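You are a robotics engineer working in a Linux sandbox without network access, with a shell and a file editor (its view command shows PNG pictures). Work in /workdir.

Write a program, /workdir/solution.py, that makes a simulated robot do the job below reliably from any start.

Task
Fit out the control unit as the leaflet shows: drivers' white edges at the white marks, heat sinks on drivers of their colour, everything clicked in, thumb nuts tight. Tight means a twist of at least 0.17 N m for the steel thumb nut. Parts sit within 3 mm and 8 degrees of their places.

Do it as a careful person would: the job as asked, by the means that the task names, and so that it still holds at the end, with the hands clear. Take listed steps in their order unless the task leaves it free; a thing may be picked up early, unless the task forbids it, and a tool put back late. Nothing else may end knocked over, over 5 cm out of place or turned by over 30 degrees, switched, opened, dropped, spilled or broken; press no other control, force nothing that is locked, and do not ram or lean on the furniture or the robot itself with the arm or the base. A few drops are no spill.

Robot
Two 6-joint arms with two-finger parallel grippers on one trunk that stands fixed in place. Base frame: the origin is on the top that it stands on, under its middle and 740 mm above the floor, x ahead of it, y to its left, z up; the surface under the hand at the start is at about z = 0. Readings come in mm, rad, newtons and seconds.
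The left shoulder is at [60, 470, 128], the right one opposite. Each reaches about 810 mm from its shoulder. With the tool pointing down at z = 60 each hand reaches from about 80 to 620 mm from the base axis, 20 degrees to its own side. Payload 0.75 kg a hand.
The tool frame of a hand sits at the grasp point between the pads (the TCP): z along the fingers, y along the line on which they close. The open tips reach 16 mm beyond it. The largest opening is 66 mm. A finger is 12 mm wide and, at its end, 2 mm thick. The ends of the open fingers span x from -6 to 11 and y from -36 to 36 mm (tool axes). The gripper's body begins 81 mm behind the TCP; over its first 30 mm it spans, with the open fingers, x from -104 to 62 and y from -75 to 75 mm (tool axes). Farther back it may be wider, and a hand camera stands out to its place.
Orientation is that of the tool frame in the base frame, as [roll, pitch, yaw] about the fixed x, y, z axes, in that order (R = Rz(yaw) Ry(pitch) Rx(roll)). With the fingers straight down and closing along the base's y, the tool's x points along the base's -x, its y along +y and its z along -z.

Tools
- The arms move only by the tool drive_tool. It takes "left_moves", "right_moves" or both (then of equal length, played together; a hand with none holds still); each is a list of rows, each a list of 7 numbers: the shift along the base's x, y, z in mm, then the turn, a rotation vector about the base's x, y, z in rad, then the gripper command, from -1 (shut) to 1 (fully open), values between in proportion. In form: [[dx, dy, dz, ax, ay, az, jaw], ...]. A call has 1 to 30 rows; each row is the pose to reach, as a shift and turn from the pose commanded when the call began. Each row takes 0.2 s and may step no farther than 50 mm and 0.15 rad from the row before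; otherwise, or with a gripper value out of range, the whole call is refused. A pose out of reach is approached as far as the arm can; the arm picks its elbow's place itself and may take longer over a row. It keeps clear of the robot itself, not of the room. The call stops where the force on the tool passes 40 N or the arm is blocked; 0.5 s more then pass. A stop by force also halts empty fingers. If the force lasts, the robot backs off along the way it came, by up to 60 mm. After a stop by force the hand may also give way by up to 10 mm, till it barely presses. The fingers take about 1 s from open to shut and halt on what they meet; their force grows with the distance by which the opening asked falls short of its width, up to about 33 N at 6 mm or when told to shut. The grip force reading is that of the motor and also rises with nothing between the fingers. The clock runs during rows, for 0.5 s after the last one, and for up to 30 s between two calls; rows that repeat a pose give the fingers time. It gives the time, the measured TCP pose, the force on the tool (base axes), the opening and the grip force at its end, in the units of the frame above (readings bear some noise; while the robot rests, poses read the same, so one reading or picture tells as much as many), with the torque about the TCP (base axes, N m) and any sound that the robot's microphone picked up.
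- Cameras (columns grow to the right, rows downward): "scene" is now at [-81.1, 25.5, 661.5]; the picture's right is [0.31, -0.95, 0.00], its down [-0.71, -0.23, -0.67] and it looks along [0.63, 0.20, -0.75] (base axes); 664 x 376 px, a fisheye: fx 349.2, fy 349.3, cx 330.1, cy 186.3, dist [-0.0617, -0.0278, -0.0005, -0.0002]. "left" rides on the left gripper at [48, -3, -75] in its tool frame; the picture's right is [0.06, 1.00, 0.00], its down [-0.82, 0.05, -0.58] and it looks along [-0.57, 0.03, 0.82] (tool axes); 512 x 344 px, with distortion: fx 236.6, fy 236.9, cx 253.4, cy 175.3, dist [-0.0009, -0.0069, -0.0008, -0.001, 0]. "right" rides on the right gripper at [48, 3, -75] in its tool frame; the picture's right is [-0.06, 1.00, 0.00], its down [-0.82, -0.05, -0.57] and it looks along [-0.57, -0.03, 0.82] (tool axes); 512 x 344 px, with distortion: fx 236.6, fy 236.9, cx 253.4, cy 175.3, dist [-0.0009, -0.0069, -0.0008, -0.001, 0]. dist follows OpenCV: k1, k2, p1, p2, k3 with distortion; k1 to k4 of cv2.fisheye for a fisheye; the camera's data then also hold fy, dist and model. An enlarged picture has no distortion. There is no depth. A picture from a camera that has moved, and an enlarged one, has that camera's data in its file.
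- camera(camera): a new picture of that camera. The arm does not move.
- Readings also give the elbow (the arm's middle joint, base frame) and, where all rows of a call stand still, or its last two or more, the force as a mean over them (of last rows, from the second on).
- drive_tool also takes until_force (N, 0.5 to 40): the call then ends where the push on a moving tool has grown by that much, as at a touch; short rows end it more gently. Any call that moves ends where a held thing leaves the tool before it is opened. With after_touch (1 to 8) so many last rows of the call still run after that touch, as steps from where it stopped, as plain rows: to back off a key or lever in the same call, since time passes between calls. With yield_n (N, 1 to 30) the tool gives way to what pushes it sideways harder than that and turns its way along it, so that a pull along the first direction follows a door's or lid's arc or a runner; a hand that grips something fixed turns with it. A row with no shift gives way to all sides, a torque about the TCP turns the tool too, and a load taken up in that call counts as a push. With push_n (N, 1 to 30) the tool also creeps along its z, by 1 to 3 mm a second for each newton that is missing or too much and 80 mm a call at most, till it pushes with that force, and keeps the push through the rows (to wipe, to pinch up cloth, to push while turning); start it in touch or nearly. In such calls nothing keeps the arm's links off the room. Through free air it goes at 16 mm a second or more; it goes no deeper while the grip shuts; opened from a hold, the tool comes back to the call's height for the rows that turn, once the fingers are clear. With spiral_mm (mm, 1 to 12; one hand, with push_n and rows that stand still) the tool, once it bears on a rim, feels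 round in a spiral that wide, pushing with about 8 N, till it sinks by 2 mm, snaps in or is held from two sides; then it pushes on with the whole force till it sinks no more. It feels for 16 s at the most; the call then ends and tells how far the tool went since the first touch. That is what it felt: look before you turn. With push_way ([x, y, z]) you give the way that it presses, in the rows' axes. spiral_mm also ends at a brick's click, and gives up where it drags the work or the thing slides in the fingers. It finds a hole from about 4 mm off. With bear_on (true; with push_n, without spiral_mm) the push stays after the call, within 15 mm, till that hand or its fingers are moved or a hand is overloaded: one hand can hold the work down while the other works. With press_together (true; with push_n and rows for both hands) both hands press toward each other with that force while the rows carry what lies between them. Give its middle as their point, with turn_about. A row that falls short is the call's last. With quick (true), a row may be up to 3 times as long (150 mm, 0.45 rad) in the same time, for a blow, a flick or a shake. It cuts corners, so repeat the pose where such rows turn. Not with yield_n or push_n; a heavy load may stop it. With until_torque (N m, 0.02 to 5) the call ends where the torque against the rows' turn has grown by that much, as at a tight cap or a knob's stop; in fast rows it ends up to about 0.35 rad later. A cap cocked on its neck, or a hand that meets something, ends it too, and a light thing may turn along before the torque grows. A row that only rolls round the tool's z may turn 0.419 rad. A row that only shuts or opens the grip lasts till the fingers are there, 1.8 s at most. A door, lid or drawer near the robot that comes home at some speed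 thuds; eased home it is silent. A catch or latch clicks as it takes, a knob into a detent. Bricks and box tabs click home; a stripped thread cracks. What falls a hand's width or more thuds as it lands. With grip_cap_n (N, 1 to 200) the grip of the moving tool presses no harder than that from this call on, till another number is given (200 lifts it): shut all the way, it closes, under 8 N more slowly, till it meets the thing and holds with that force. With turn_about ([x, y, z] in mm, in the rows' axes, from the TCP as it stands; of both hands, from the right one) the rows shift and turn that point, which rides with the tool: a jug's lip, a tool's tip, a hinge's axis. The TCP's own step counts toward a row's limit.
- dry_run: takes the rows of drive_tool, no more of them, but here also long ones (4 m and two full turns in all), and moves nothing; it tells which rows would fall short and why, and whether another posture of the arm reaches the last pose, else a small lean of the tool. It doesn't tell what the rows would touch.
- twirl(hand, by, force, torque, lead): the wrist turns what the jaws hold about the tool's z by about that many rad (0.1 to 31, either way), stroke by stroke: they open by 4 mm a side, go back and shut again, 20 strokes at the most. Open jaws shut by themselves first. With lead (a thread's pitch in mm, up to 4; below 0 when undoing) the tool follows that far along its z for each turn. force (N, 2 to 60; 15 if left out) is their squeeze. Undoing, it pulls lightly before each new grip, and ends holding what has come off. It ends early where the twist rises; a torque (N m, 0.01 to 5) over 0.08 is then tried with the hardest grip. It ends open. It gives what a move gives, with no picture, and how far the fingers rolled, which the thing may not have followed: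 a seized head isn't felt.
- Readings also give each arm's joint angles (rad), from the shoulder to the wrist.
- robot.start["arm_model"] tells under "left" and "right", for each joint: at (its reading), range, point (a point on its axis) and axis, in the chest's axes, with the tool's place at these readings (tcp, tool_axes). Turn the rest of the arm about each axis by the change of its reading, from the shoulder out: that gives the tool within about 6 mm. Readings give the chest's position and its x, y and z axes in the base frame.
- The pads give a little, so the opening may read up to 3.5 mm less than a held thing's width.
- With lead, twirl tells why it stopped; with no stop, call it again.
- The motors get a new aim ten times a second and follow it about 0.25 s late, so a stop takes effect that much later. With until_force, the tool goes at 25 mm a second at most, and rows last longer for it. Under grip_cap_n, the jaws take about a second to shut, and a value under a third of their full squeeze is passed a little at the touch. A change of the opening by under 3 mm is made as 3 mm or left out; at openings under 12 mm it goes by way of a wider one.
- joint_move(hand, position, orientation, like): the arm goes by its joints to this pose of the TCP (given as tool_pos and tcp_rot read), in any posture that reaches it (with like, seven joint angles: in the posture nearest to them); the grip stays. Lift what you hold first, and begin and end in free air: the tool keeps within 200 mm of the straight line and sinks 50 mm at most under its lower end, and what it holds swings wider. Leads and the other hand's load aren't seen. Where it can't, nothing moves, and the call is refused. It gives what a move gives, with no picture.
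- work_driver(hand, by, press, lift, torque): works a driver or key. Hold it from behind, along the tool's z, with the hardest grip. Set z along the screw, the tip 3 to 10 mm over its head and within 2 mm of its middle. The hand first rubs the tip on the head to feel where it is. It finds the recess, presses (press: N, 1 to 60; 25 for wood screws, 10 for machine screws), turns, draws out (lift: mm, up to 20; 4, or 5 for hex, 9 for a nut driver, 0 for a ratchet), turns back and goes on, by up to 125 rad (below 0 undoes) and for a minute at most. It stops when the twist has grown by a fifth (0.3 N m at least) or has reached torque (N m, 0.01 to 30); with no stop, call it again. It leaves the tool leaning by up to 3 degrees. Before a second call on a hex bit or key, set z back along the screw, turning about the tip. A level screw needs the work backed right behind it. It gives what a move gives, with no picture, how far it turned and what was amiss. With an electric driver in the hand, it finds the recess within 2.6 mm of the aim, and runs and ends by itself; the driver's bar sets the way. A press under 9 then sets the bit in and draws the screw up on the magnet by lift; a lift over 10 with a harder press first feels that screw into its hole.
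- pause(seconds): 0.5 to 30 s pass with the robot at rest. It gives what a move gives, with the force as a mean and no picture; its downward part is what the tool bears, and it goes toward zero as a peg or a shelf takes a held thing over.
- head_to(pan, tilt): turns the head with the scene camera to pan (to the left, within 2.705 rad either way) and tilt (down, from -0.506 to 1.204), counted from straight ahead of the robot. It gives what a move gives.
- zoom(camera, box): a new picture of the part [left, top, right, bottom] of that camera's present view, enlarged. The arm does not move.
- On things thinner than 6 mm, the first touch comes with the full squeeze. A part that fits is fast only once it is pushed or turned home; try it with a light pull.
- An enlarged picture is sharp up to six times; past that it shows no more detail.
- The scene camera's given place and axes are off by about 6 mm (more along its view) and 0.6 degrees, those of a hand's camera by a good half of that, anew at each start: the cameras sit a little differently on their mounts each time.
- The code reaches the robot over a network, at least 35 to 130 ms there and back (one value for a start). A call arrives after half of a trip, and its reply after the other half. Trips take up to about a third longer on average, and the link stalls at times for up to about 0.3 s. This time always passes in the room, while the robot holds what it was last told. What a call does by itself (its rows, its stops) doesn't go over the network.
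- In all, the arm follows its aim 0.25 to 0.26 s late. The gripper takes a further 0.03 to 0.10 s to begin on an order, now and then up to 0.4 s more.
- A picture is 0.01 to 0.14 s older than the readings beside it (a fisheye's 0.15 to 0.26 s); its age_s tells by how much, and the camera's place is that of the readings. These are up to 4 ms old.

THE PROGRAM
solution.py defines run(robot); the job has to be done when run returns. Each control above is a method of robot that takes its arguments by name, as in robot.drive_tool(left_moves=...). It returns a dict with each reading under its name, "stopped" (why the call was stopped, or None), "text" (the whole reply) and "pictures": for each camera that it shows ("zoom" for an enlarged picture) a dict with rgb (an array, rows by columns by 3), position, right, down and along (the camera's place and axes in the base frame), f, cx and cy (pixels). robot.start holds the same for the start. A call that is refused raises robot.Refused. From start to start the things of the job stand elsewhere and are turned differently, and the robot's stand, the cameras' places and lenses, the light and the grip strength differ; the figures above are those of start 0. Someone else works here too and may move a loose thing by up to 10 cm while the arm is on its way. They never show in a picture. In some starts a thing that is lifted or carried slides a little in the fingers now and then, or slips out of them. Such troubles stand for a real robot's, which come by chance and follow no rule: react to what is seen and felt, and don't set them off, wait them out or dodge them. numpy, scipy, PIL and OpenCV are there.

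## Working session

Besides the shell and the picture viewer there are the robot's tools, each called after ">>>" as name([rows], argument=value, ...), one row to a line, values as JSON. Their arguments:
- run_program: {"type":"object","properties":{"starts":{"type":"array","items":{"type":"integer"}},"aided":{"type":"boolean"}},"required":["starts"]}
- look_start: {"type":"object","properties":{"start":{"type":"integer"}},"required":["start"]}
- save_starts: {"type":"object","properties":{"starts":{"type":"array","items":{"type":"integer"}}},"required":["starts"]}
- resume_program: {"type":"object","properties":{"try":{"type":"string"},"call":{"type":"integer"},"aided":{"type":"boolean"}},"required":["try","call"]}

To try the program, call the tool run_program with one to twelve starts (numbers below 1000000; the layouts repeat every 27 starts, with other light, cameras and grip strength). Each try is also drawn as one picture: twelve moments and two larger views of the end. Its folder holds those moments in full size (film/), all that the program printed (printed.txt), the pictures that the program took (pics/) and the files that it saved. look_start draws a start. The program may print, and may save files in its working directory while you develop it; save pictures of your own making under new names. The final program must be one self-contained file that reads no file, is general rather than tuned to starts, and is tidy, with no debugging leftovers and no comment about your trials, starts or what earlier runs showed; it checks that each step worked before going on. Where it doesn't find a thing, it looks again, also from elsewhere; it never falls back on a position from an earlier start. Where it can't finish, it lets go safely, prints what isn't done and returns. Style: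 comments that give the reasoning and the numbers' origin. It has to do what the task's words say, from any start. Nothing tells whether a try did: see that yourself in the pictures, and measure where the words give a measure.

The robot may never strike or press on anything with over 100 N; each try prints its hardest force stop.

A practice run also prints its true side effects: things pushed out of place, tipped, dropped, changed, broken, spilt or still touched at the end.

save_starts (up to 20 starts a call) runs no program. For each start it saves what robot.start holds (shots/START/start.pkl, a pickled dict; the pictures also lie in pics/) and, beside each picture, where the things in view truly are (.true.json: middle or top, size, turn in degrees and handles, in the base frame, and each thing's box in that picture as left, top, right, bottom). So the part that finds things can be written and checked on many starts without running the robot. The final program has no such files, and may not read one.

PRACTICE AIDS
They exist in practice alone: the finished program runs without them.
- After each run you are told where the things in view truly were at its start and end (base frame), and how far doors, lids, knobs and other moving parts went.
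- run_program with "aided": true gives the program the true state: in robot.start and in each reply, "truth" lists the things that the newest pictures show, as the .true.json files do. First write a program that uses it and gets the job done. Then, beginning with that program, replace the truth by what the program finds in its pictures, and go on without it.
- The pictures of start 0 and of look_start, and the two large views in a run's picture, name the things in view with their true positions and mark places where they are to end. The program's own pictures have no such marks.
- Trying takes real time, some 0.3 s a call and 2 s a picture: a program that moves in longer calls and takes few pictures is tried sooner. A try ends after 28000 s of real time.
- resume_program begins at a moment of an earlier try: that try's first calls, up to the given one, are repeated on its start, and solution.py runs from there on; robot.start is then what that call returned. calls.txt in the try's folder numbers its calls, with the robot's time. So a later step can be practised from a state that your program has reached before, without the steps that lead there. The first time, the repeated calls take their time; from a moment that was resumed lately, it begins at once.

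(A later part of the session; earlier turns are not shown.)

```bash
cd /workdir; cat src/70_skills.py
```

```text
# ------------------------------------------------------------------ seeing, taking and fitting a part

GOOD = 0.45     # least share of its edges that a thing must show to count as seen; true fits show 0.6 to 0.9
NUT_OPENING = 32
NUT_TWIST = 0.17 + 0.025 + 0.03     # N m: the task's twist, the roll joint's own friction and the reading's noise


class Watcher(Planner):
    """Looks at things from close by, with the hands' cameras."""

    def near(self, point, distance, but=None):
        return [(shape, T) for shape, T in self.bodies(but) if shape.distance(carry(inv(T), [point]))[0] < distance]

    def see_loose(self, arm, part, spread, place=None):
        """Finds a loose part within so many mm of where it is thought to be, or of that place."""
        middle = carry(part.T, part.shape.middle) if place is None else place
        if norm((middle - carry(self.unit @ part.seat, part.shape.middle))[:2]) < 8 and part.kind != 'nut':
            found = self.see_seated(arm, part)
            if found.score > 0.55:
                part.T = found.T
                return True
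        view, hand = arm.look(middle, part.shape.radius + spread + 4), arm.bodies()
        for shape, T in self.racks.items():
            if spread > 15 and nearest(middle[None], [(shape, T)]) < 40:
                loose = [(p.shape, p.T) for p in self.parts if p.T is not None]
                level = flat(*T[:2, 3], yaw_of(T))
                found = fit(view, shape, level, stiffness([6, 6, 1.5, 0.3, 0.3, 2], level[:3, :3]), 6, loose + hand, hand)
                log('  rack', found.score, found.count, gap(T, found.T))
                if found.score > GOOD and found.count > 60:
                    self.racks[shape] = found.T
        known, spot = self.near(middle, 100 + spread, but=part), spot_under(middle, self.unit)
        propped = nearest(middle[None], known, 200) < part.shape.radius + max(spread - 20, 5)
        best, standing = None, [(UNIT, self.unit), *self.seated(), *self.racks.items()]
        own, others = [] if part.T is None else [[part.T]], [part.usual_poses(spot), part.any_poses(spot)]
        for guesses in others + own if spread > 15 else own + others:
            if best and best.score > (0.68 if propped else 0.55):
                break
            sigmas = [4, 4, 4, 12, 12, 12] if propped or best else [4, 4, 1.5, *[0.1 if part.kind == 'nut' else 1] * 2, 10]
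            found = locate(view, part.shape, guesses, spread, sigmas, known, hand, tries=4 + len(guesses) // 50, edges=propped)
            for _ in range(2):
                found.T = fit(view, part.shape, found.T, stiffness(sigmas, found.T[:3, :3]), 1.0, known + hand, hand).T
            still = fit(view, part.shape, found.T, stiffness([0.1] * 6), 0.1, known + hand, hand)
            # A few edges can fit by chance. Nothing hovers, or lies inside the table or another thing, pins aside.
            points = carry(found.T, part.shape.edge_at)
            body, borne = points[part.shape.edge_at[:, 2] >= 0], min(points[:, 2].min(), nearest(points, standing)) < 9
            found.score = still.score * (still.count > 70 and borne and min(body[:, 2].min() + 3, nearest(body, standing)) > -4.5)
            found.worth = found.score + 0.2 * np.clip(found.share, 0, 1) * (found.score > 0)
            log('  see', part.name, len(guesses), found.score, found.share, carry(found.T, part.shape.middle), 'moved', carry(found.T, part.shape.middle) - middle,
                'tilt', np.arccos(np.abs(found.T[2, :3]).max()) / DEG)
            if best is None or found.worth > best.worth + 0.04:
                best = found
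        # A lamp's glare can wash its colours out, so less is asked of a part that shows just where it was seen before.
        T = best.T if part.T is None else part.turned_like(best.T, part.T)
        expected = part.T is not None and norm(carry(T, part.shape.middle) - middle) < 7 and norm(gap(part.T, T)[3:]) < 20 * DEG
        if best.worth < GOOD + (-0.07 if expected else 0.04) or best.share < (-0.05 if expected or best.score > 0.55 else 0.08):
            part.missed.append(middle)
            return False
        if part.kind == 'fuse' and T[2, 2] > 0.8 and not propped:
            # From above, a fuse that stands on its blades shows its direction but hardly its distance.
            eye, top = view.T[:3, 3], carry(T, UP * part.shape.high[2])
            top = eye + (top - eye) * (eye[2] - part.shape.high[2] - part.rim) / (eye - top)[2]
            T = part.resting(rz(yaw_of(T)), top * [1, 1, 0])
        part.T = T
        return True

    def look_from(self, place, distance, number):
        """Takes a free hand to where it sees a place from that distance; another number gives another side."""
        for arm in sorted(self.arms, key=lambda arm: norm(place - SHOULDER[arm.side])):
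            postures = [] if arm.held else self.viewpoints(arm, place, distance, 3)
            if postures:
                self.park(self.other(arm))
                arm.open_to(66)
                self.travel(arm, postures[number % len(postures)])
                arm.follow([arm.aim] * 3)
                return arm
        return None

    def inspect(self, part, place, spread=25):
        """Goes and looks for the part within so many mm of a place."""
        place = spot_under(place, self.unit) + [0, 0, 8]
        arm = self.look_from(place, 140 + part.shape.radius + spread, part.misses(place))
        return arm is not None and self.see_loose(arm, part, spread, place)

    def glance(self, part, place):
        """The spots within 120 mm of a place where something unknown has the part's colours."""
        arm = self.look_from(place, 280, len(part.missed) // 8)
        if arm is None:
            return []
        known = self.near(place, 300, but=part) + arm.bodies()
        spots = Patch(arm.look(place, 125), place, 60, 60, known, 7, False).spots(part.paints)
        log('  glance', place, spots)
        return [spot for spot in spots if nearest(spot[None], [(LEAFLET, self.leaflet), *self.fixed[-1:]]) > 5]

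    def search(self, part):
        """Looks for a part that the scene camera has missed: where there are hints of it, then where the arms and the
        unit stand in that camera's way, on the unit and the racks, and at last all over the table."""
        def suspects():
            yield from (hint for hint in part.hints if part.misses(hint) < 2)
            for place in places:
                yield from (spot for spot in self.glance(part, place) if part.misses(spot) < 3)
            yield from (carry(T, (x, 0, 0)) for T in self.racks.values() for x in range(-100, 101, 40))

        part.T, last = None, part.hints[0] if part.hints else np.zeros(3)
        middle = self.unit[:3, 3]
        places = [place * [1, 1, 0] + [100, 0.3 * place[1], 0] for place in SHOULDER.values()]
        places += [middle + 130 * unit(middle), middle + PCB_TOP * UP] + [T[:3, 3] for T in self.racks.values()]
        places += sorted((np.array([x, y, 0.0]) for x in (30, 200, 370, 540) for y in range(-595, 596, 170)), key=lambda place: norm(place - last))
        if not any(self.inspect(part, place) for place in suspects()):
            raise Trouble(f'the {part.name} is nowhere to be seen')

    def see_held(self, arm, view=None):
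        """Finds how the part sits between the fingers. It may have slid along the pads and turned about the line between them."""
        part, T, hand = arm.held, arm.T, arm.bodies()[:1]
        view = view or arm.look(carry(T @ arm.grip, part.shape.corners), 10)
        expected, known = T @ arm.taken, self.near(T[:3, 3], 150) + hand
        if part.kind == 'nut':
            # Its knurls blur its size, so the picture only tells its direction. On the tool's axis, that gives its depth.
            found = best_fit(view, part.shape, [expected @ shift(z=z) for z in (0, -2, 2, -4, 4)],
                             stiffness([0.05, 0.05, 3, 0.1, 0.1, 0.1]), 1.5, known, hand)
            log('  held nut', found.score, found.count, gap(expected, found.T))
            # One that sits askew shows less than 0.4 of its edges; but so may any in a poor light.
            if found.score < 0.43 - 0.1 * part.doubts:
                arm.grasp, part.doubts = arm.grasp._replace(cost=CARRY_ONLY), part.doubts + 1
            arm.grip = inv(T) @ found.T
            return
        prior = stiffness([1.5, 0.7, 0.8, 1.5, 3, 1.5], arm.taken[:3, :3])

        def turned(angle):
            return T @ shift(*TIP) @ pose(ry(angle * DEG)) @ shift(*-TIP) @ arm.taken

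        # Seen from one side, a pose that is turned and nearer fits almost as well as the true one. So each look
        # starts afresh from the grip as it was taken, and another grip has to fit clearly better.
        best = fit(view, part.shape, expected, prior, 1.2, known, hand)
        log('  held', part.name, best.score, best.count, gap(inv(arm.taken), inv(best.T) @ T) / [1, 1, 1, DEG, DEG, DEG], 'opening', arm.opening)
        before = fit(view, part.shape, T @ arm.grip, stiffness([0.03] * 6), 0.1, known, hand)
        log('   before', before.score)
        if arm.grip is not arm.taken and before.score > best.score - 0.03:
            best = before
        if best.score < 0.6:
            fits = [fit(view, part.shape, turned(a), prior / 4, 2.5, known, hand, expected) for a in (0, -7, 7)]
            fits.append(locate(view, part.shape, [turned(a) for a in range(-40, 41, 8)], 8, [3, 3, 3, 6, 6, 6], known, hand, level=False))
            again = max((fit(view, part.shape, T @ arm.centred(inv(T) @ found.T), prior, 1.0, known, hand) for found in fits),
                        key=lambda f: f.score)
            turn = norm(gap(expected, part.turned_like(again.T, expected))[3:]) / DEG
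            log('  held again', again.score, again.count, gap(inv(arm.taken), inv(again.T) @ T) / [1, 1, 1, DEG, DEG, DEG])
            if again.score > max(best.score + 0.15 + 0.005 * turn, 0.5) and again.count > 0.6 * best.count:
                best = again
                arm.hold(part, arm.grasp, part.turned_like(inv(T) @ best.T, arm.taken))
        arm.grip = part.turned_like(inv(T) @ best.T, arm.taken) if best.score > 0.25 else arm.taken

    def see_unit(self, arm, view):
        """Finds the unit from the piece of it in the view. It is light, and may have slid by some mm under a push."""
        def level(T):
            return flat(*T[:2, 3], yaw_of(T))

        hand = arm.bodies()
        found = fit(view, UNIT, self.unit, stiffness([3, 3, 0.7, 0.2, 0.2, 1]), 2.5, self.seated() + hand, hand, level(self.unit), 1000)
        if found.score < 0.55:
            for step_xy in itertools.product((0, -5, 5, -10, 10), repeat=2):
                self.unit, before = shift(*step_xy) @ self.unit, self.unit
                again = fit(view, UNIT, self.unit, stiffness([8, 8, 0.7, 0.2, 0.2, 3]), 3.5, self.seated() + hand, hand, level(self.unit))
                found, self.unit = max(found, again, key=lambda f: f.score - 0.05 * (f is again)), before
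        log('  unit', found.score, found.count, gap(self.unit, found.T) / [1, 1, 1, DEG, DEG, DEG], 'z', found.T[2, 3])
        if found.score < 0.38:
            raise Lost('the unit is not where it was')
        self.unit = found.T

    def see_seated(self, arm, part):
        """Finds a part that was let go of in its seat."""
        view = arm.look(carry(self.unit @ part.seat, part.shape.corners), 20)
        self.see_unit(arm, view)
        seat, hand = self.unit @ part.seat, arm.bodies()
        lean = min(5 * DEG, 3 / part.shape.radius)
        starts = [EYE] + [shift(z=1) @ pose(R(side * lean)) for R in (rx, ry) for side in SIDES]
        starts += [] if part.clicked else [shift(z=2.5), shift(z=min(part.rim, 5))]
        found = best_fit(view, part.shape, [seat @ start for start in starts], stiffness([1, 1, 0.6 if part.clicked else 1.5, 3, 3, 3]),
                         1.5, [(UNIT, self.unit), *self.seated(part), *hand], hand)
        log('  seated', part.name, found.score, found.count, gap(seat, found.T) / [1, 1, 1, DEG, DEG, DEG])
        return found

    def nut_height(self, arm, part):
        """How far above the bridge a nut stands on its stud."""
        view = arm.look(carry(self.unit @ part.seat, (0, 0, NUT_TOP)), 45)
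        self.see_unit(arm, view)
        seat, hand = self.unit @ part.seat, arm.bodies()
        found = max((fit(view, part.shape, seat @ shift(z=height), stiffness([0.2, 0.2, 3, 0.1, 0.1, 0.1]), 1.5,
                         [(UNIT, self.unit), *self.seated(part), *hand], hand) for height in (0, 3, 6)), key=lambda f: f.score)
        log('  nut height', found.score, gap(seat, found.T))
        if found.score < 0.2:
            part.seated = False
            raise Lost(f'the {part.name} is not on its stud')
        return gap(seat, found.T)[2]


class Worker(Watcher):
    """Handles the parts."""

    def close_on(self, arm, part, T, grasp, look):
        """Brings the open fingers round the part at T and shuts them. look() gives its pose from close by."""
        # The tips stop 6 mm short of the part's nearest corner for the last look.
        short = TIP[2] - carry(inv(grasp.T), part.shape.corners[np.linalg.norm(part.shape.corners - grasp.T[:3, 3], axis=1) < 50])[:, 2].min(initial=0) + 6
        for _ in range(3):
            way = (T @ grasp.T)[:3, 2]
            arm.settle(pulled_back(T @ grasp.T, short), way)
            T = look()
            miss = gap(arm.T @ shift(*TIP), pulled_back(T @ grasp.T, short) @ shift(*TIP))
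            if norm(miss[:2]) < 3.0 and norm(miss[3:5]) < 4 * DEG and abs(miss[5]) < 6 * DEG:
                break
        target, opening = T @ grasp.T, arm.opening

        def to_go():
            return (carry(target, TIP) - carry(arm.T, TIP)) @ way

        arm.trim(target, way, TIP, 15, 0.7)
        for spare in (3.0, 0.3):
            arm.steer(target, way, TIP, max(to_go() - spare, 0))
        if to_go() > 1.2:
            arm.steer(target, way, TIP, min(to_go(), 3))
        arm.trim(target, way, TIP, 15, 1.3)
        log('  at part', gap(T @ grasp.T, arm.T) / [1, 1, 1, DEG, DEG, DEG], arm.reading('force'))
        if to_go() > 2.5:
            self.let_go(arm, opening, -way)
            raise Trouble(f'the fingers do not get round the {part.name}')
        arm.open_to(0)
        log('  shut', arm.opening, arm.reading('gripper_force'), gap(T @ grasp.T, arm.T) / [1, 1, 1, DEG, DEG, DEG])
        # The pads give by up to 3.5 mm.
        if not max(grasp.width - (4.5 if grasp.cost < ASIDE_ONLY else 12), 1.5) < arm.opening < grasp.width + 2:
            shut = arm.opening
            self.let_go(arm, opening, -way)
            raise Trouble(f'the fingers shut to {shut} mm on the {part.name}')
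        arm.hold(part, grasp, inv(arm.T) @ T)

    def approach(self, option, part, dearer):
        """Goes to where the option begins and looks at the part. Tells whether it is still good, or at most that much dearer."""
        arm, grasp = option.arm, option.grasp
< truncated lines 237-355 >
...hift(z=mouth) @ seat, arm.place(q) @ arm.grip) / [1, 1, 1, DEG, DEG, DEG], self.height(arm, seat) - part.rim)
            return gap(self.unit @ shift(z=mouth) @ seat, arm.place(q) @ arm.grip)

        self.park(self.other(arm))
        self.travel(arm, arm.solve(arm.within_reach(target(part.rim + 33))))
        for turn in range(5):
            off = miss()
            if not turn or norm(off[:2]) > 3.5 or norm(off[3:5]) > (1 + 0.5 * turn) * DEG or self.height(arm, seat) < part.rim + 2:
                level = carry(self.unit @ seat, (0, 0, part.rim + 7))[2]
                arm.settle(arm.place(arm.dipped(arm.solve(target(mouth)), arm.grip[:3, 3], level)), -UP)
            arm.trim(target(mouth), -UP, arm.grip[:3, 3], part.shape.radius, 0.35 if turn else 1, self.height(arm, seat) - mouth)
            view = arm.look(carry(self.unit @ seat, [(0, 0, 0), (0, 0, part.rim + 20)]), part.shape.radius + 16)
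            self.see_unit(arm, view)
            self.see_held(arm, view)
            if not self.still_fits(arm, seat):
                self.give_up(arm, 'has slid in the fingers')
            off = miss()
            if norm(off[:2]) + abs(off[5]) * part.shape.radius < 0.8 and norm(off[3:5]) < (1.5 + 0.5 * turn) * DEG:
                return

    def still_fits(self, arm, seat):
        """Whether the part can be set in as it is now held; the last 2.5 mm can be pressed afterwards."""
        part, meant = arm.held, inv(arm.grasp.T)
        height = part.rim if part.kind == 'nut' else 2.5
        T = self.unit @ shift(z=height) @ seat
        return (arm.grasp.cost < CARRY_ONLY and norm(gap(meant, part.turned_like(arm.grip, meant))[3:]) < 12 * DEG
                and self.clearance(arm, arm.solve(T @ inv(arm.grip)), arm.opening, self.bodies())[0] > 0
                and self.options(arm, part, [T], [arm.grasp._replace(T=inv(arm.grip))], part.rim + 5.5 - height))

    def press(self, arm, point, forces):
        """Presses down with that point of the tool, harder step by step, until something snaps."""
        heard, place = len(self.link.sounds), carry(arm.T, point)
        for force in forces:
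            try:
                arm.follow([arm.bearing(point, force, place)] * 3)
            except Stopped:
                break
            log('    press', force, arm.reading('force'), carry(arm.T, TIP))
            if self.link.snapped(heard) or norm(arm.reading('force')) > 35 or norm((carry(arm.T, point) - place)[:2]) > 3.5:
                break

    def height(self, arm, seat):
        return gap(self.unit @ seat, arm.T @ arm.grip)[2]

    def astray(self, arm, seat):
        return norm(gap(self.unit @ seat, arm.T @ arm.grip)[:2])

    def give_up(self, arm, reason):
        """The part is to be laid down and taken anew."""
        arm.grasp = arm.grasp._replace(cost=CARRY_ONLY)
        raise Trouble(f'the {arm.held.name} {reason}')

    def refused(self, arm):
        """The part is to be tried again, and after every third time taken anew."""
        arm.held.refusals += 1
        if arm.held.refusals % 3 == 0:
            self.give_up(arm, 'does not go in')
        raise Trouble(f'the {arm.held.name} has not gone in')

    def leave(self, option, part):
        """Lets go of a part in its seat."""
        part.seated = True
        option.arm.relax()
        self.let_go(option.arm, option.opening, UP)

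    def walk_in(self, arm, seat):
        """Lowers a part into its socket, whose funnels end about 3 mm above the seat and whose catch is 2 mm above it."""
        part, point, level = arm.held, arm.grip[:3, 3], 2.6

        def above(height):
            log('  height', gap(self.unit @ seat, arm.T @ arm.grip) / [1, 1, 1, DEG, DEG, DEG], arm.reading('force'))
            return part.rim and self.height(arm, seat) > height and not self.link.snapped(part.heard)

        arm.dip(point, max(self.height(arm, seat) - part.rim, 0), 4)
        place = carry(arm.T, point)
        for force in (6, 8):
            if above(level):
                arm.dip(point, 0, force)
        if above(part.rim + 3):
            self.give_up(arm, 'is not held as it seems')
        # Pins bind in a funnel rather than slide down it; rocking walks them down.
        for force in (8, 8, 10, 10, 12, 12, 14):
            if not above(level):
                break
            if self.astray(arm, seat) > 2.5:
                # Either it has slid off the socket, or its pins have dragged the unit along.
                self.see_unit(arm, arm.look(carry(self.unit @ seat, UP * part.rim), part.shape.radius + 25))
                if self.astray(arm, seat) > 3.5:
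                    self.refused(arm)
                place, level = carry(arm.T, point), 3.7
            if self.height(arm, seat) > level:
                arm.rock(point, force, place)
        if not self.link.snapped(part.heard):
            self.press(arm, point, (8, 13, 18) if self.height(arm, seat) > 4 else (8, 13, 18, 22, 26))
        # Once its pins are in, lifting it would lift the unit: then it is rather pressed home afterwards.
        if above(min(4, part.rim - 1.4)):
            self.refused(arm)

    def click_in(self, option, seat):
        arm, part = option.arm, option.arm.held
        part.heard = len(self.link.sounds)
        try:
            self.walk_in(arm, seat)
        except Trouble:
            if not self.link.snapped(part.heard):
                raise
        log('  sounds', self.link.sounds[part.heard:])
        self.leave(option, part)
        self.finish(arm, part)

    def finish(self, arm, part):
        """Checks a part that was left in its seat, and presses it home if it has not clicked or is not level."""
        for turn in range(4):
            part.clicked = self.link.snapped(part.heard)
            found = self.see_seated(arm, part)
            seat, seen = self.unit @ part.seat, found.score > 0.4
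            off = gap(seat, found.T if seen else seat)
            home = seen and norm(off[:3]) < (2, 2.5, 3, 3)[turn] and norm(off[3:]) < (4.5, 6, 8, 8)[turn] * DEG
            hopeless = norm(off[:2]) > 2.5 or off[2] > max(part.rim - 1, 3.5) or (found.score < 0.3 and not part.clicked)
            if (part.clicked and home) or hopeless or turn == 3 - part.clicked:
                break
            pokes = [option for hand in self.arms for option in self.options(hand, part, [seat], pokes_of(part, off[3:]), 12)]
            if pokes:
                arm = self.poke(part, min(pokes, key=lambda option: option.cost + 1.5 * (option.arm is not arm)), min(off[2], 4))
        # What has clicked holds fast. What has sunk past the catch under three full pushes has clicked unheard.
        part.fitted = self.link.snapped(part.heard) or bool(turn == 3 and home and part.rim and off[2] < 1)
        if not part.fitted:
            part.seated, part.T = False, seat @ step(off)
            raise Trouble(f'the {part.name} has not clicked in')

    def poke(self, part, option, height):
        """Presses down, with the shut fingertips, a part that stands so much too high."""
        arm, target = option.arm, shift(z=height) @ option.T @ option.grasp.T

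        def drop():
            return (carry(arm.T, TIP) - carry(target, TIP))[2]

        self.park(self.other(arm))
        self.travel(arm, arm.solve(arm.within_reach(shift(z=30) @ target)))
        arm.open_to(0)
        arm.settle(shift(z=8) @ target, -UP)
        arm.trim(target, -UP, TIP, 5, 0.5, drop())
        arm.dip(TIP, drop(), 5)
        self.press(arm, TIP, (8, 14) if self.link.snapped(part.heard) else (8, 14, 20, 26, 32))
        arm.relax()
        self.let_go(arm, 0, UP)
        arm.open_to(36)
        return arm

    def feel_on(self, arm, seat):
        """Lowers the bridge or a nut past the studs' tops. Where it bears on them, it is lifted and tried a little aside."""
        part, point = arm.held, arm.grip[:3, 3]
        probes = [np.zeros(3)] + [1.5 * rz(k * np.pi / 3)[:, 0] for k in (0, 3, 1, 4, 2, 5)]
        # A nut's depth in the fingers is unsure, so a first touch beside the hole finds the stud's top.
        probes, top = ([4 * np.eye(3)[arm.grasp.axis], probes[0], *probes], -np.inf) if part.kind == 'nut' else (probes, part.rim)

        def astray():
            # A nut that bears on one side of its stud slides off it, and sinks beside it.
            return self.astray(arm, seat) * (part.kind == 'nut')

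        def below(level):
            log('  height', gap(self.unit @ seat, arm.T @ arm.grip) / [1, 1, 1, DEG, DEG, DEG], arm.reading('force'))
            return self.height(arm, seat) < level and astray() < 4

        for k, probe in enumerate(probes):
            if k and norm(gap(self.unit @ seat, arm.T @ arm.grip)[3:5]) > 4 * DEG:
                break
            for _ in range(4):
                if k and self.height(arm, seat) < top + 1.5:
                    arm.dip(point, self.height(arm, seat) - top - 4, 0)
            if probe.any() or k:
                arm.trim(self.unit @ seat @ shift(*probe) @ shift(z=part.rim) @ inv(arm.grip), -UP, point, part.shape.radius, 0.3,
                         self.height(arm, seat) - part.rim)
            arm.dip(point, max(self.height(arm, seat) - part.rim, 0), 4)
            if not below(top - 1.8):
                arm.dip(point, 0, 6)
            if below(top - 1.8):
                return
            touch = self.height(arm, seat)
            if top > -np.inf and astray() < 2.2:
                arm.rock(point, 8, carry(arm.T, point))
                if below(touch - 1):
                    return
            top = max(top, touch)
        self.give_up(arm, 'does not go on')

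    def set_on_studs(self, option, seat):
        arm, part = option.arm, option.arm.held
        self.feel_on(arm, seat)
        for _ in range(5):
            arm.steer(self.unit @ seat @ inv(arm.grip), -UP, arm.grip[:3, 3], np.clip(self.height(arm, seat) + 1, 0, 5))
            log('  height', gap(self.unit @ seat, arm.T @ arm.grip) / [1, 1, 1, DEG, DEG, DEG], arm.reading('force'))
        self.press(arm, arm.grip[:3, 3], (4, 8))
        self.leave(option, part)
        self.check_bridge(arm, part)

    def check_bridge(self, arm, part):
        found = self.see_seated(arm, part)
        seat, seen = self.unit @ part.seat, found.score > 0.4
        part.fitted = seen and np.abs(carry(inv(seat) @ found.T, part.shape.corners) - part.shape.corners).max() < 3
        if not part.fitted:
            part.seated, part.T = False, found.T if seen else seat
            raise Trouble(f'the {part.name} has not gone down on the studs')

    def screw_on(self, option, seat):
        arm, part = option.arm, option.arm.held
        self.feel_on(arm, seat)
        arm.held, part.seated = None, True
        self.tighten(arm, part)

    def return_to(self, part):
        """Goes on with a part that was left in its seat when a mishap came in between."""
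        options = self.fittings(part)
        if not options:
            raise Trouble(f'no hand reaches the {part.name}')
        arm, seat = options[0].arm, inv(self.unit) @ options[0].T
        point, level = TIP * [0, 0, 1], carry(options[0].T, (0, 0, 6.5))[2]

        def target():
            return self.unit @ seat @ options[0].grasp.T

        self.park(self.other(arm))
        arm.open_to(NUT_OPENING + 6)
        self.travel(arm, arm.dipped(arm.solve(target()), point, level + 50))
        if part.kind != 'nut':
            arm.follow([arm.aim] * 2)
            return (self.check_bridge if part.kind == 'bridge' else self.finish)(arm, part)
        for height in (45, 20):
            arm.come_in(arm.place(arm.dipped(arm.solve(target()), point, level + height)), -UP)
            self.nut_height(arm, part)
        arm.trim(target(), -UP, point, 15, 0.7, carry(arm.T, point)[2] - level)
        arm.dip(point, carry(arm.T, point)[2] - level, 0)
        arm.open_to(0)
        self.tighten(arm, part)

    def tighten(self, arm, part):
        """Runs the nut down with the roll joint alone, while the other joints stay stuck where they are. Strokes of
        three quarters of a turn, or of one where there is no room, make each grip square to the last: so the
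        fingers keep the hand centred. The pads slip at about 0.25 N m, and that is the twist the nut gets."""
        def tips():
            return carry(inv(self.unit @ part.seat) @ arm.T, TIP)[2]

        def twist(angle, **options):
            return -arm.T[:3, 2] @ arm.roll_to(angle, **options)[f'{arm.side}_ft_torque']

        def tight():
            # The nut keeps the highest twist; two readings of it guard against their noise.
            return len(twists) > 1 and np.mean(sorted(twists)[-2:]) > NUT_TWIST

        def keep_height(low, high):
            # While the shoulder sticks, more is asked of it.
            extra = 0
            for _ in range(6):
                before = tips()
                if not low < before < high:
                    arm.dip(TIP, before - 7 + np.copysign(extra, before - 7), 0, arm.aim)
                    extra = extra + 2 if abs(tips() - before) < 1 else 0

        opening, around = NUT_OPENING + 6, [(LEAFLET, self.leaflet), (HAND_BODY, self.other(arm).T)]
        strokes = [(-2.5, 1.5 * np.pi - 2.5)] + [(arm.q[5] + a, arm.q[5] + a + np.pi / 2) for a in np.linspace(-np.pi / 2, 0, 5)]
        first, last = max(strokes, key=lambda s: min(self.roll_room(arm, np.linspace(s[0], s[1] + 0.6, 20), opening, around), 6)
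                          - 9 * (s[0] < -2.8 or s[1] > 2.3))
        twists = []
        arm.relax()
        # Its M6 thread goes 1 mm a turn and has 6 mm to go.
        for _ in range(round(9 * 2 * np.pi / (last - first))):
            if not arm.rests or not 19 < arm.opening < 26:
                break
            # Unless the hand leans on it, the nut draws the light unit up off the table or turns it.
            arm.dip(TIP, 0, 4, arm.aim)
            try:
                twist(max(last, arm.aim[5]), until_torque=0.15)
            except Stopped as stop:
                if 'torque' not in str(stop):
                    raise
                arm.dip(TIP, 0, 5)
                while len(twists) < 3 or (len(twists) < 6 and not tight()):
                    twists.append(twist(arm.aim[5] + 0.1))
                log('  twists', np.array(twists), tips())
                break
            log('  stroke', tips(), carry(inv(self.unit @ part.seat) @ arm.T, [0, 0, 16])[:2], arm.q[5], arm.opening)
            arm.follow([np.where(SHOULDER_JOINT, arm.q, arm.aim)] * 2)
            arm.open_to(opening)
            # The tips go back up the nut's side, clear of the bridge. A stretched arm also rises or sinks as it rolls.
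            keep_height(4, 12)
            arm.follow([np.r_[np.where(SHOULDER_JOINT, arm.q, arm.aim)[:5], angle] for angle in (arm.aim[5], first)])
            keep_height(4, 10)
            arm.open_to(0)
        arm.relax()
        self.let_go(arm, opening, UP)
        part.fitted = self.nut_height(arm, part) < 2.5 and tight()
```

```bash
cd /workdir; sed -n 232,360p src/70_skills.py; sed -n 636,650p src/70_skills.py
```

```text
        arm.hold(part, grasp, inv(arm.T) @ T)

    def approach(self, option, part, dearer):
        """Goes to where the option begins and looks at the part. Tells whether it is still good, or at most that much dearer."""
        arm, grasp = option.arm, option.grasp
        part.T = option.T
        self.park(self.other(arm))
        arm.open_to(min(option.opening + 20, 66))
        self.travel(arm, arm.solve(arm.within_reach(pulled_back(part.T @ grasp.T, 45))))
        arm.follow([arm.aim] * 2)
        if not self.see_loose(arm, part, 25):
            part.failures[arm.side, grasp.number] += 1
            raise Lost(f'the {part.name} is not where it was')
        again = self.options(arm, part, [part.T], [grasp], 8)
        return bool(again) and again[0].cost < option.cost + dearer and norm(gap(option.T, part.T)[3:]) < 20 * DEG

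    def take(self, option, part):
        arm = option.arm

        def look():
            if not self.see_loose(arm, part, 4):
                raise Lost(f'the {part.name} is not where it was')
            return part.T

        part.failures[arm.side, option.grasp.number] += 1
        arm.open_to(option.opening)
        self.close_on(arm, part, part.T, option.grasp, look)
        if part.kind == 'nut' and option.grasp.cost < CARRY_ONLY:
            self.centre(arm)
        arm.withdraw(UP, 25)
        part.failures[arm.side, option.grasp.number] -= 1
        self.see_held(arm)

    def roll_room(self, arm, angles, opening, bodies):
        """The least room that the hand has at these angles of its roll joint."""
        return min(min(self.clearance(arm, np.r_[arm.q[:5], angle], opening, bodies)) for angle in angles)

    def centre(self, arm):
        """Grips a nut that stands on the table again, a quarter turn on. That pushes it onto the axis of the wrist."""
        part, bodies, start, depth = arm.held, self.bodies(), arm.aim, arm.grip[2, 3]
        turns = [turn for turn in (np.pi / 2, -np.pi / 2) if abs(start[5] + turn) < HIGHEST[5]]
        turn = max(turns, key=lambda turn: self.roll_room(arm, start[5] + np.linspace(0, turn, 7), NUT_OPENING, bodies))
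        if self.roll_room(arm, start[5] + np.linspace(0, turn, 7), NUT_OPENING, bodies) < 0.5:
            arm.grasp = arm.grasp._replace(cost=CARRY_ONLY)
            return
        arm.open_to(NUT_OPENING)
        arm.roll_to(start[5] + turn)
        arm.open_to(0)
        arm.hold(part, arm.grasp, pose(arm.grip[:3, :3], (-arm.flange[0, 3], 0, depth)))

    def let_go(self, arm, opening, way):
        """Opens the fingers and draws them off along way."""
        arm.held = None
        arm.open_to(opening)
        arm.withdraw(way, 40)
        arm.rested()

    def lay_down(self, option):
        arm, part = option.arm, option.arm.held

        def target(height):
            return shift(z=height) @ option.T @ inv(arm.grip)

        def lowest():
            return min(carry(arm.T @ arm.grip, part.shape.corners)[:, 2].min(), carry(arm.T, hand_points(round(arm.opening))[0])[:, 2].min())

        self.park(self.other(arm))
        self.travel(arm, arm.solve(arm.within_reach(target(30))))
        arm.settle(target(10), -UP)
        self.see_held(arm)
        for spare in (3, 0):
            start = arm.T
            arm.glide([shift(z=-d * max(lowest() - spare, 0)) @ start for d in (0.5, 1)])
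        part.T = part.resting(option.T[:3, :3], carry(arm.T @ arm.grip, part.shape.middle) * [1, 1, 0])
        part.detours += 1
        self.let_go(arm, option.opening, UP)

    def hand_over(self, giver, meeting, option):
        """The other hand takes the part from the giver at the meeting pose, by the option's grasp."""
        part, taker, grasp = giver.held, option.arm, option.grasp
        error = EYE     # the two arms' calibrations differ by a little

        def look(spread):
            nonlocal error
            giver.check(self.link.last)
            expected = error @ giver.T @ giver.grip
            view, own = taker.look(carry(expected, part.shape.middle), part.shape.radius + spread + 8), taker.bodies()
            theirs, held = giver.bodies()
            found = fit(view, theirs[0], error @ theirs[1], stiffness([spread] * 3 + [0.5] * 3), spread, [(part.shape, expected), *own], own)
            log('  giver', found.score, found.count, gap(error @ theirs[1], found.T) / [1, 1, 1, DEG, DEG, DEG])
            if found.score > 0.35:
                error = found.T @ inv(theirs[1])
            hands = [(theirs[0], error @ theirs[1]), *own]
            steps = itertools.product((0, -1.5, 1.5, -4, 4)[:3 if found.score > 0.35 and spread < 3 else 5], repeat=2)
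            found = best_fit(view, part.shape, [shift(*view.T[:3, :2] @ s) @ error @ held[1] for s in steps],
                             stiffness([1, 1, 1, 1.5, 1.5, 1.5]), 1.5, hands, hands)
            log('  given', found.score, found.count, gap(error @ held[1], found.T) / [1, 1, 1, DEG, DEG, DEG])
            if found.score < 0.25:
                raise Trouble(f'the {taker.side} hand does not see the {part.name}')
            return found.T

        self.park(taker)
        self.travel(giver, giver.solve(meeting @ inv(giver.grip)))
        giver.follow([giver.aim] * 3)
        self.see_held(giver)
        taker.open_to(max(grasp.width + 12, 15))
        T = giver.T @ giver.grip
        self.travel(taker, taker.solve(pulled_back(T @ grasp.T, 55)))
        taker.follow([taker.aim] * 2)
        self.close_on(taker, part, look(6), grasp, lambda: look(2))
        self.let_go(giver, giver.grasp.width + 12, -giver.T[:3, 2])
        taker.glide([pulled_back(taker.T, d) for d in (5, 15, 30)])
        self.see_held(taker)

    def line_up(self, arm, seat):
        """Brings the held part to where a dip takes it into the mouth of its seat, which is given in the unit's frame."""
        part, mouth = arm.held, max(arm.held.rim - 1, 0)

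        def target(height):
            return self.unit @ shift(z=height) @ seat @ inv(arm.grip)

        def miss():
            q = arm.dipped(arm.q, arm.grip[:3, 3], carry(self.unit @ seat, (0, 0, mouth))[2])
            log('  miss', gap(self.unit @ shift(z=mouth) @ seat, arm.place(q) @ arm.grip) / [1, 1, 1, DEG, DEG, DEG], self.height(arm, seat) - part.rim)
            return gap(self.unit @ shift(z=mouth) @ seat, arm.place(q) @ arm.grip)

        self.park(self.other(arm))
        self.travel(arm, arm.solve(arm.within_reach(target(part.rim + 33))))
        for turn in range(5):
            arm.follow([np.where(SHOULDER_JOINT, arm.q, arm.aim)] * 2)
            arm.open_to(opening)
            # The tips go back up the nut's side, clear of the bridge. A stretched arm also rises or sinks as it rolls.
            keep_height(4, 12)
            arm.follow([np.r_[np.where(SHOULDER_JOINT, arm.q, arm.aim)[:5], angle] for angle in (arm.aim[5], first)])
            keep_height(4, 10)
            arm.open_to(0)
        arm.relax()
        self.let_go(arm, opening, UP)
        part.fitted = self.nut_height(arm, part) < 2.5 and tight()
```

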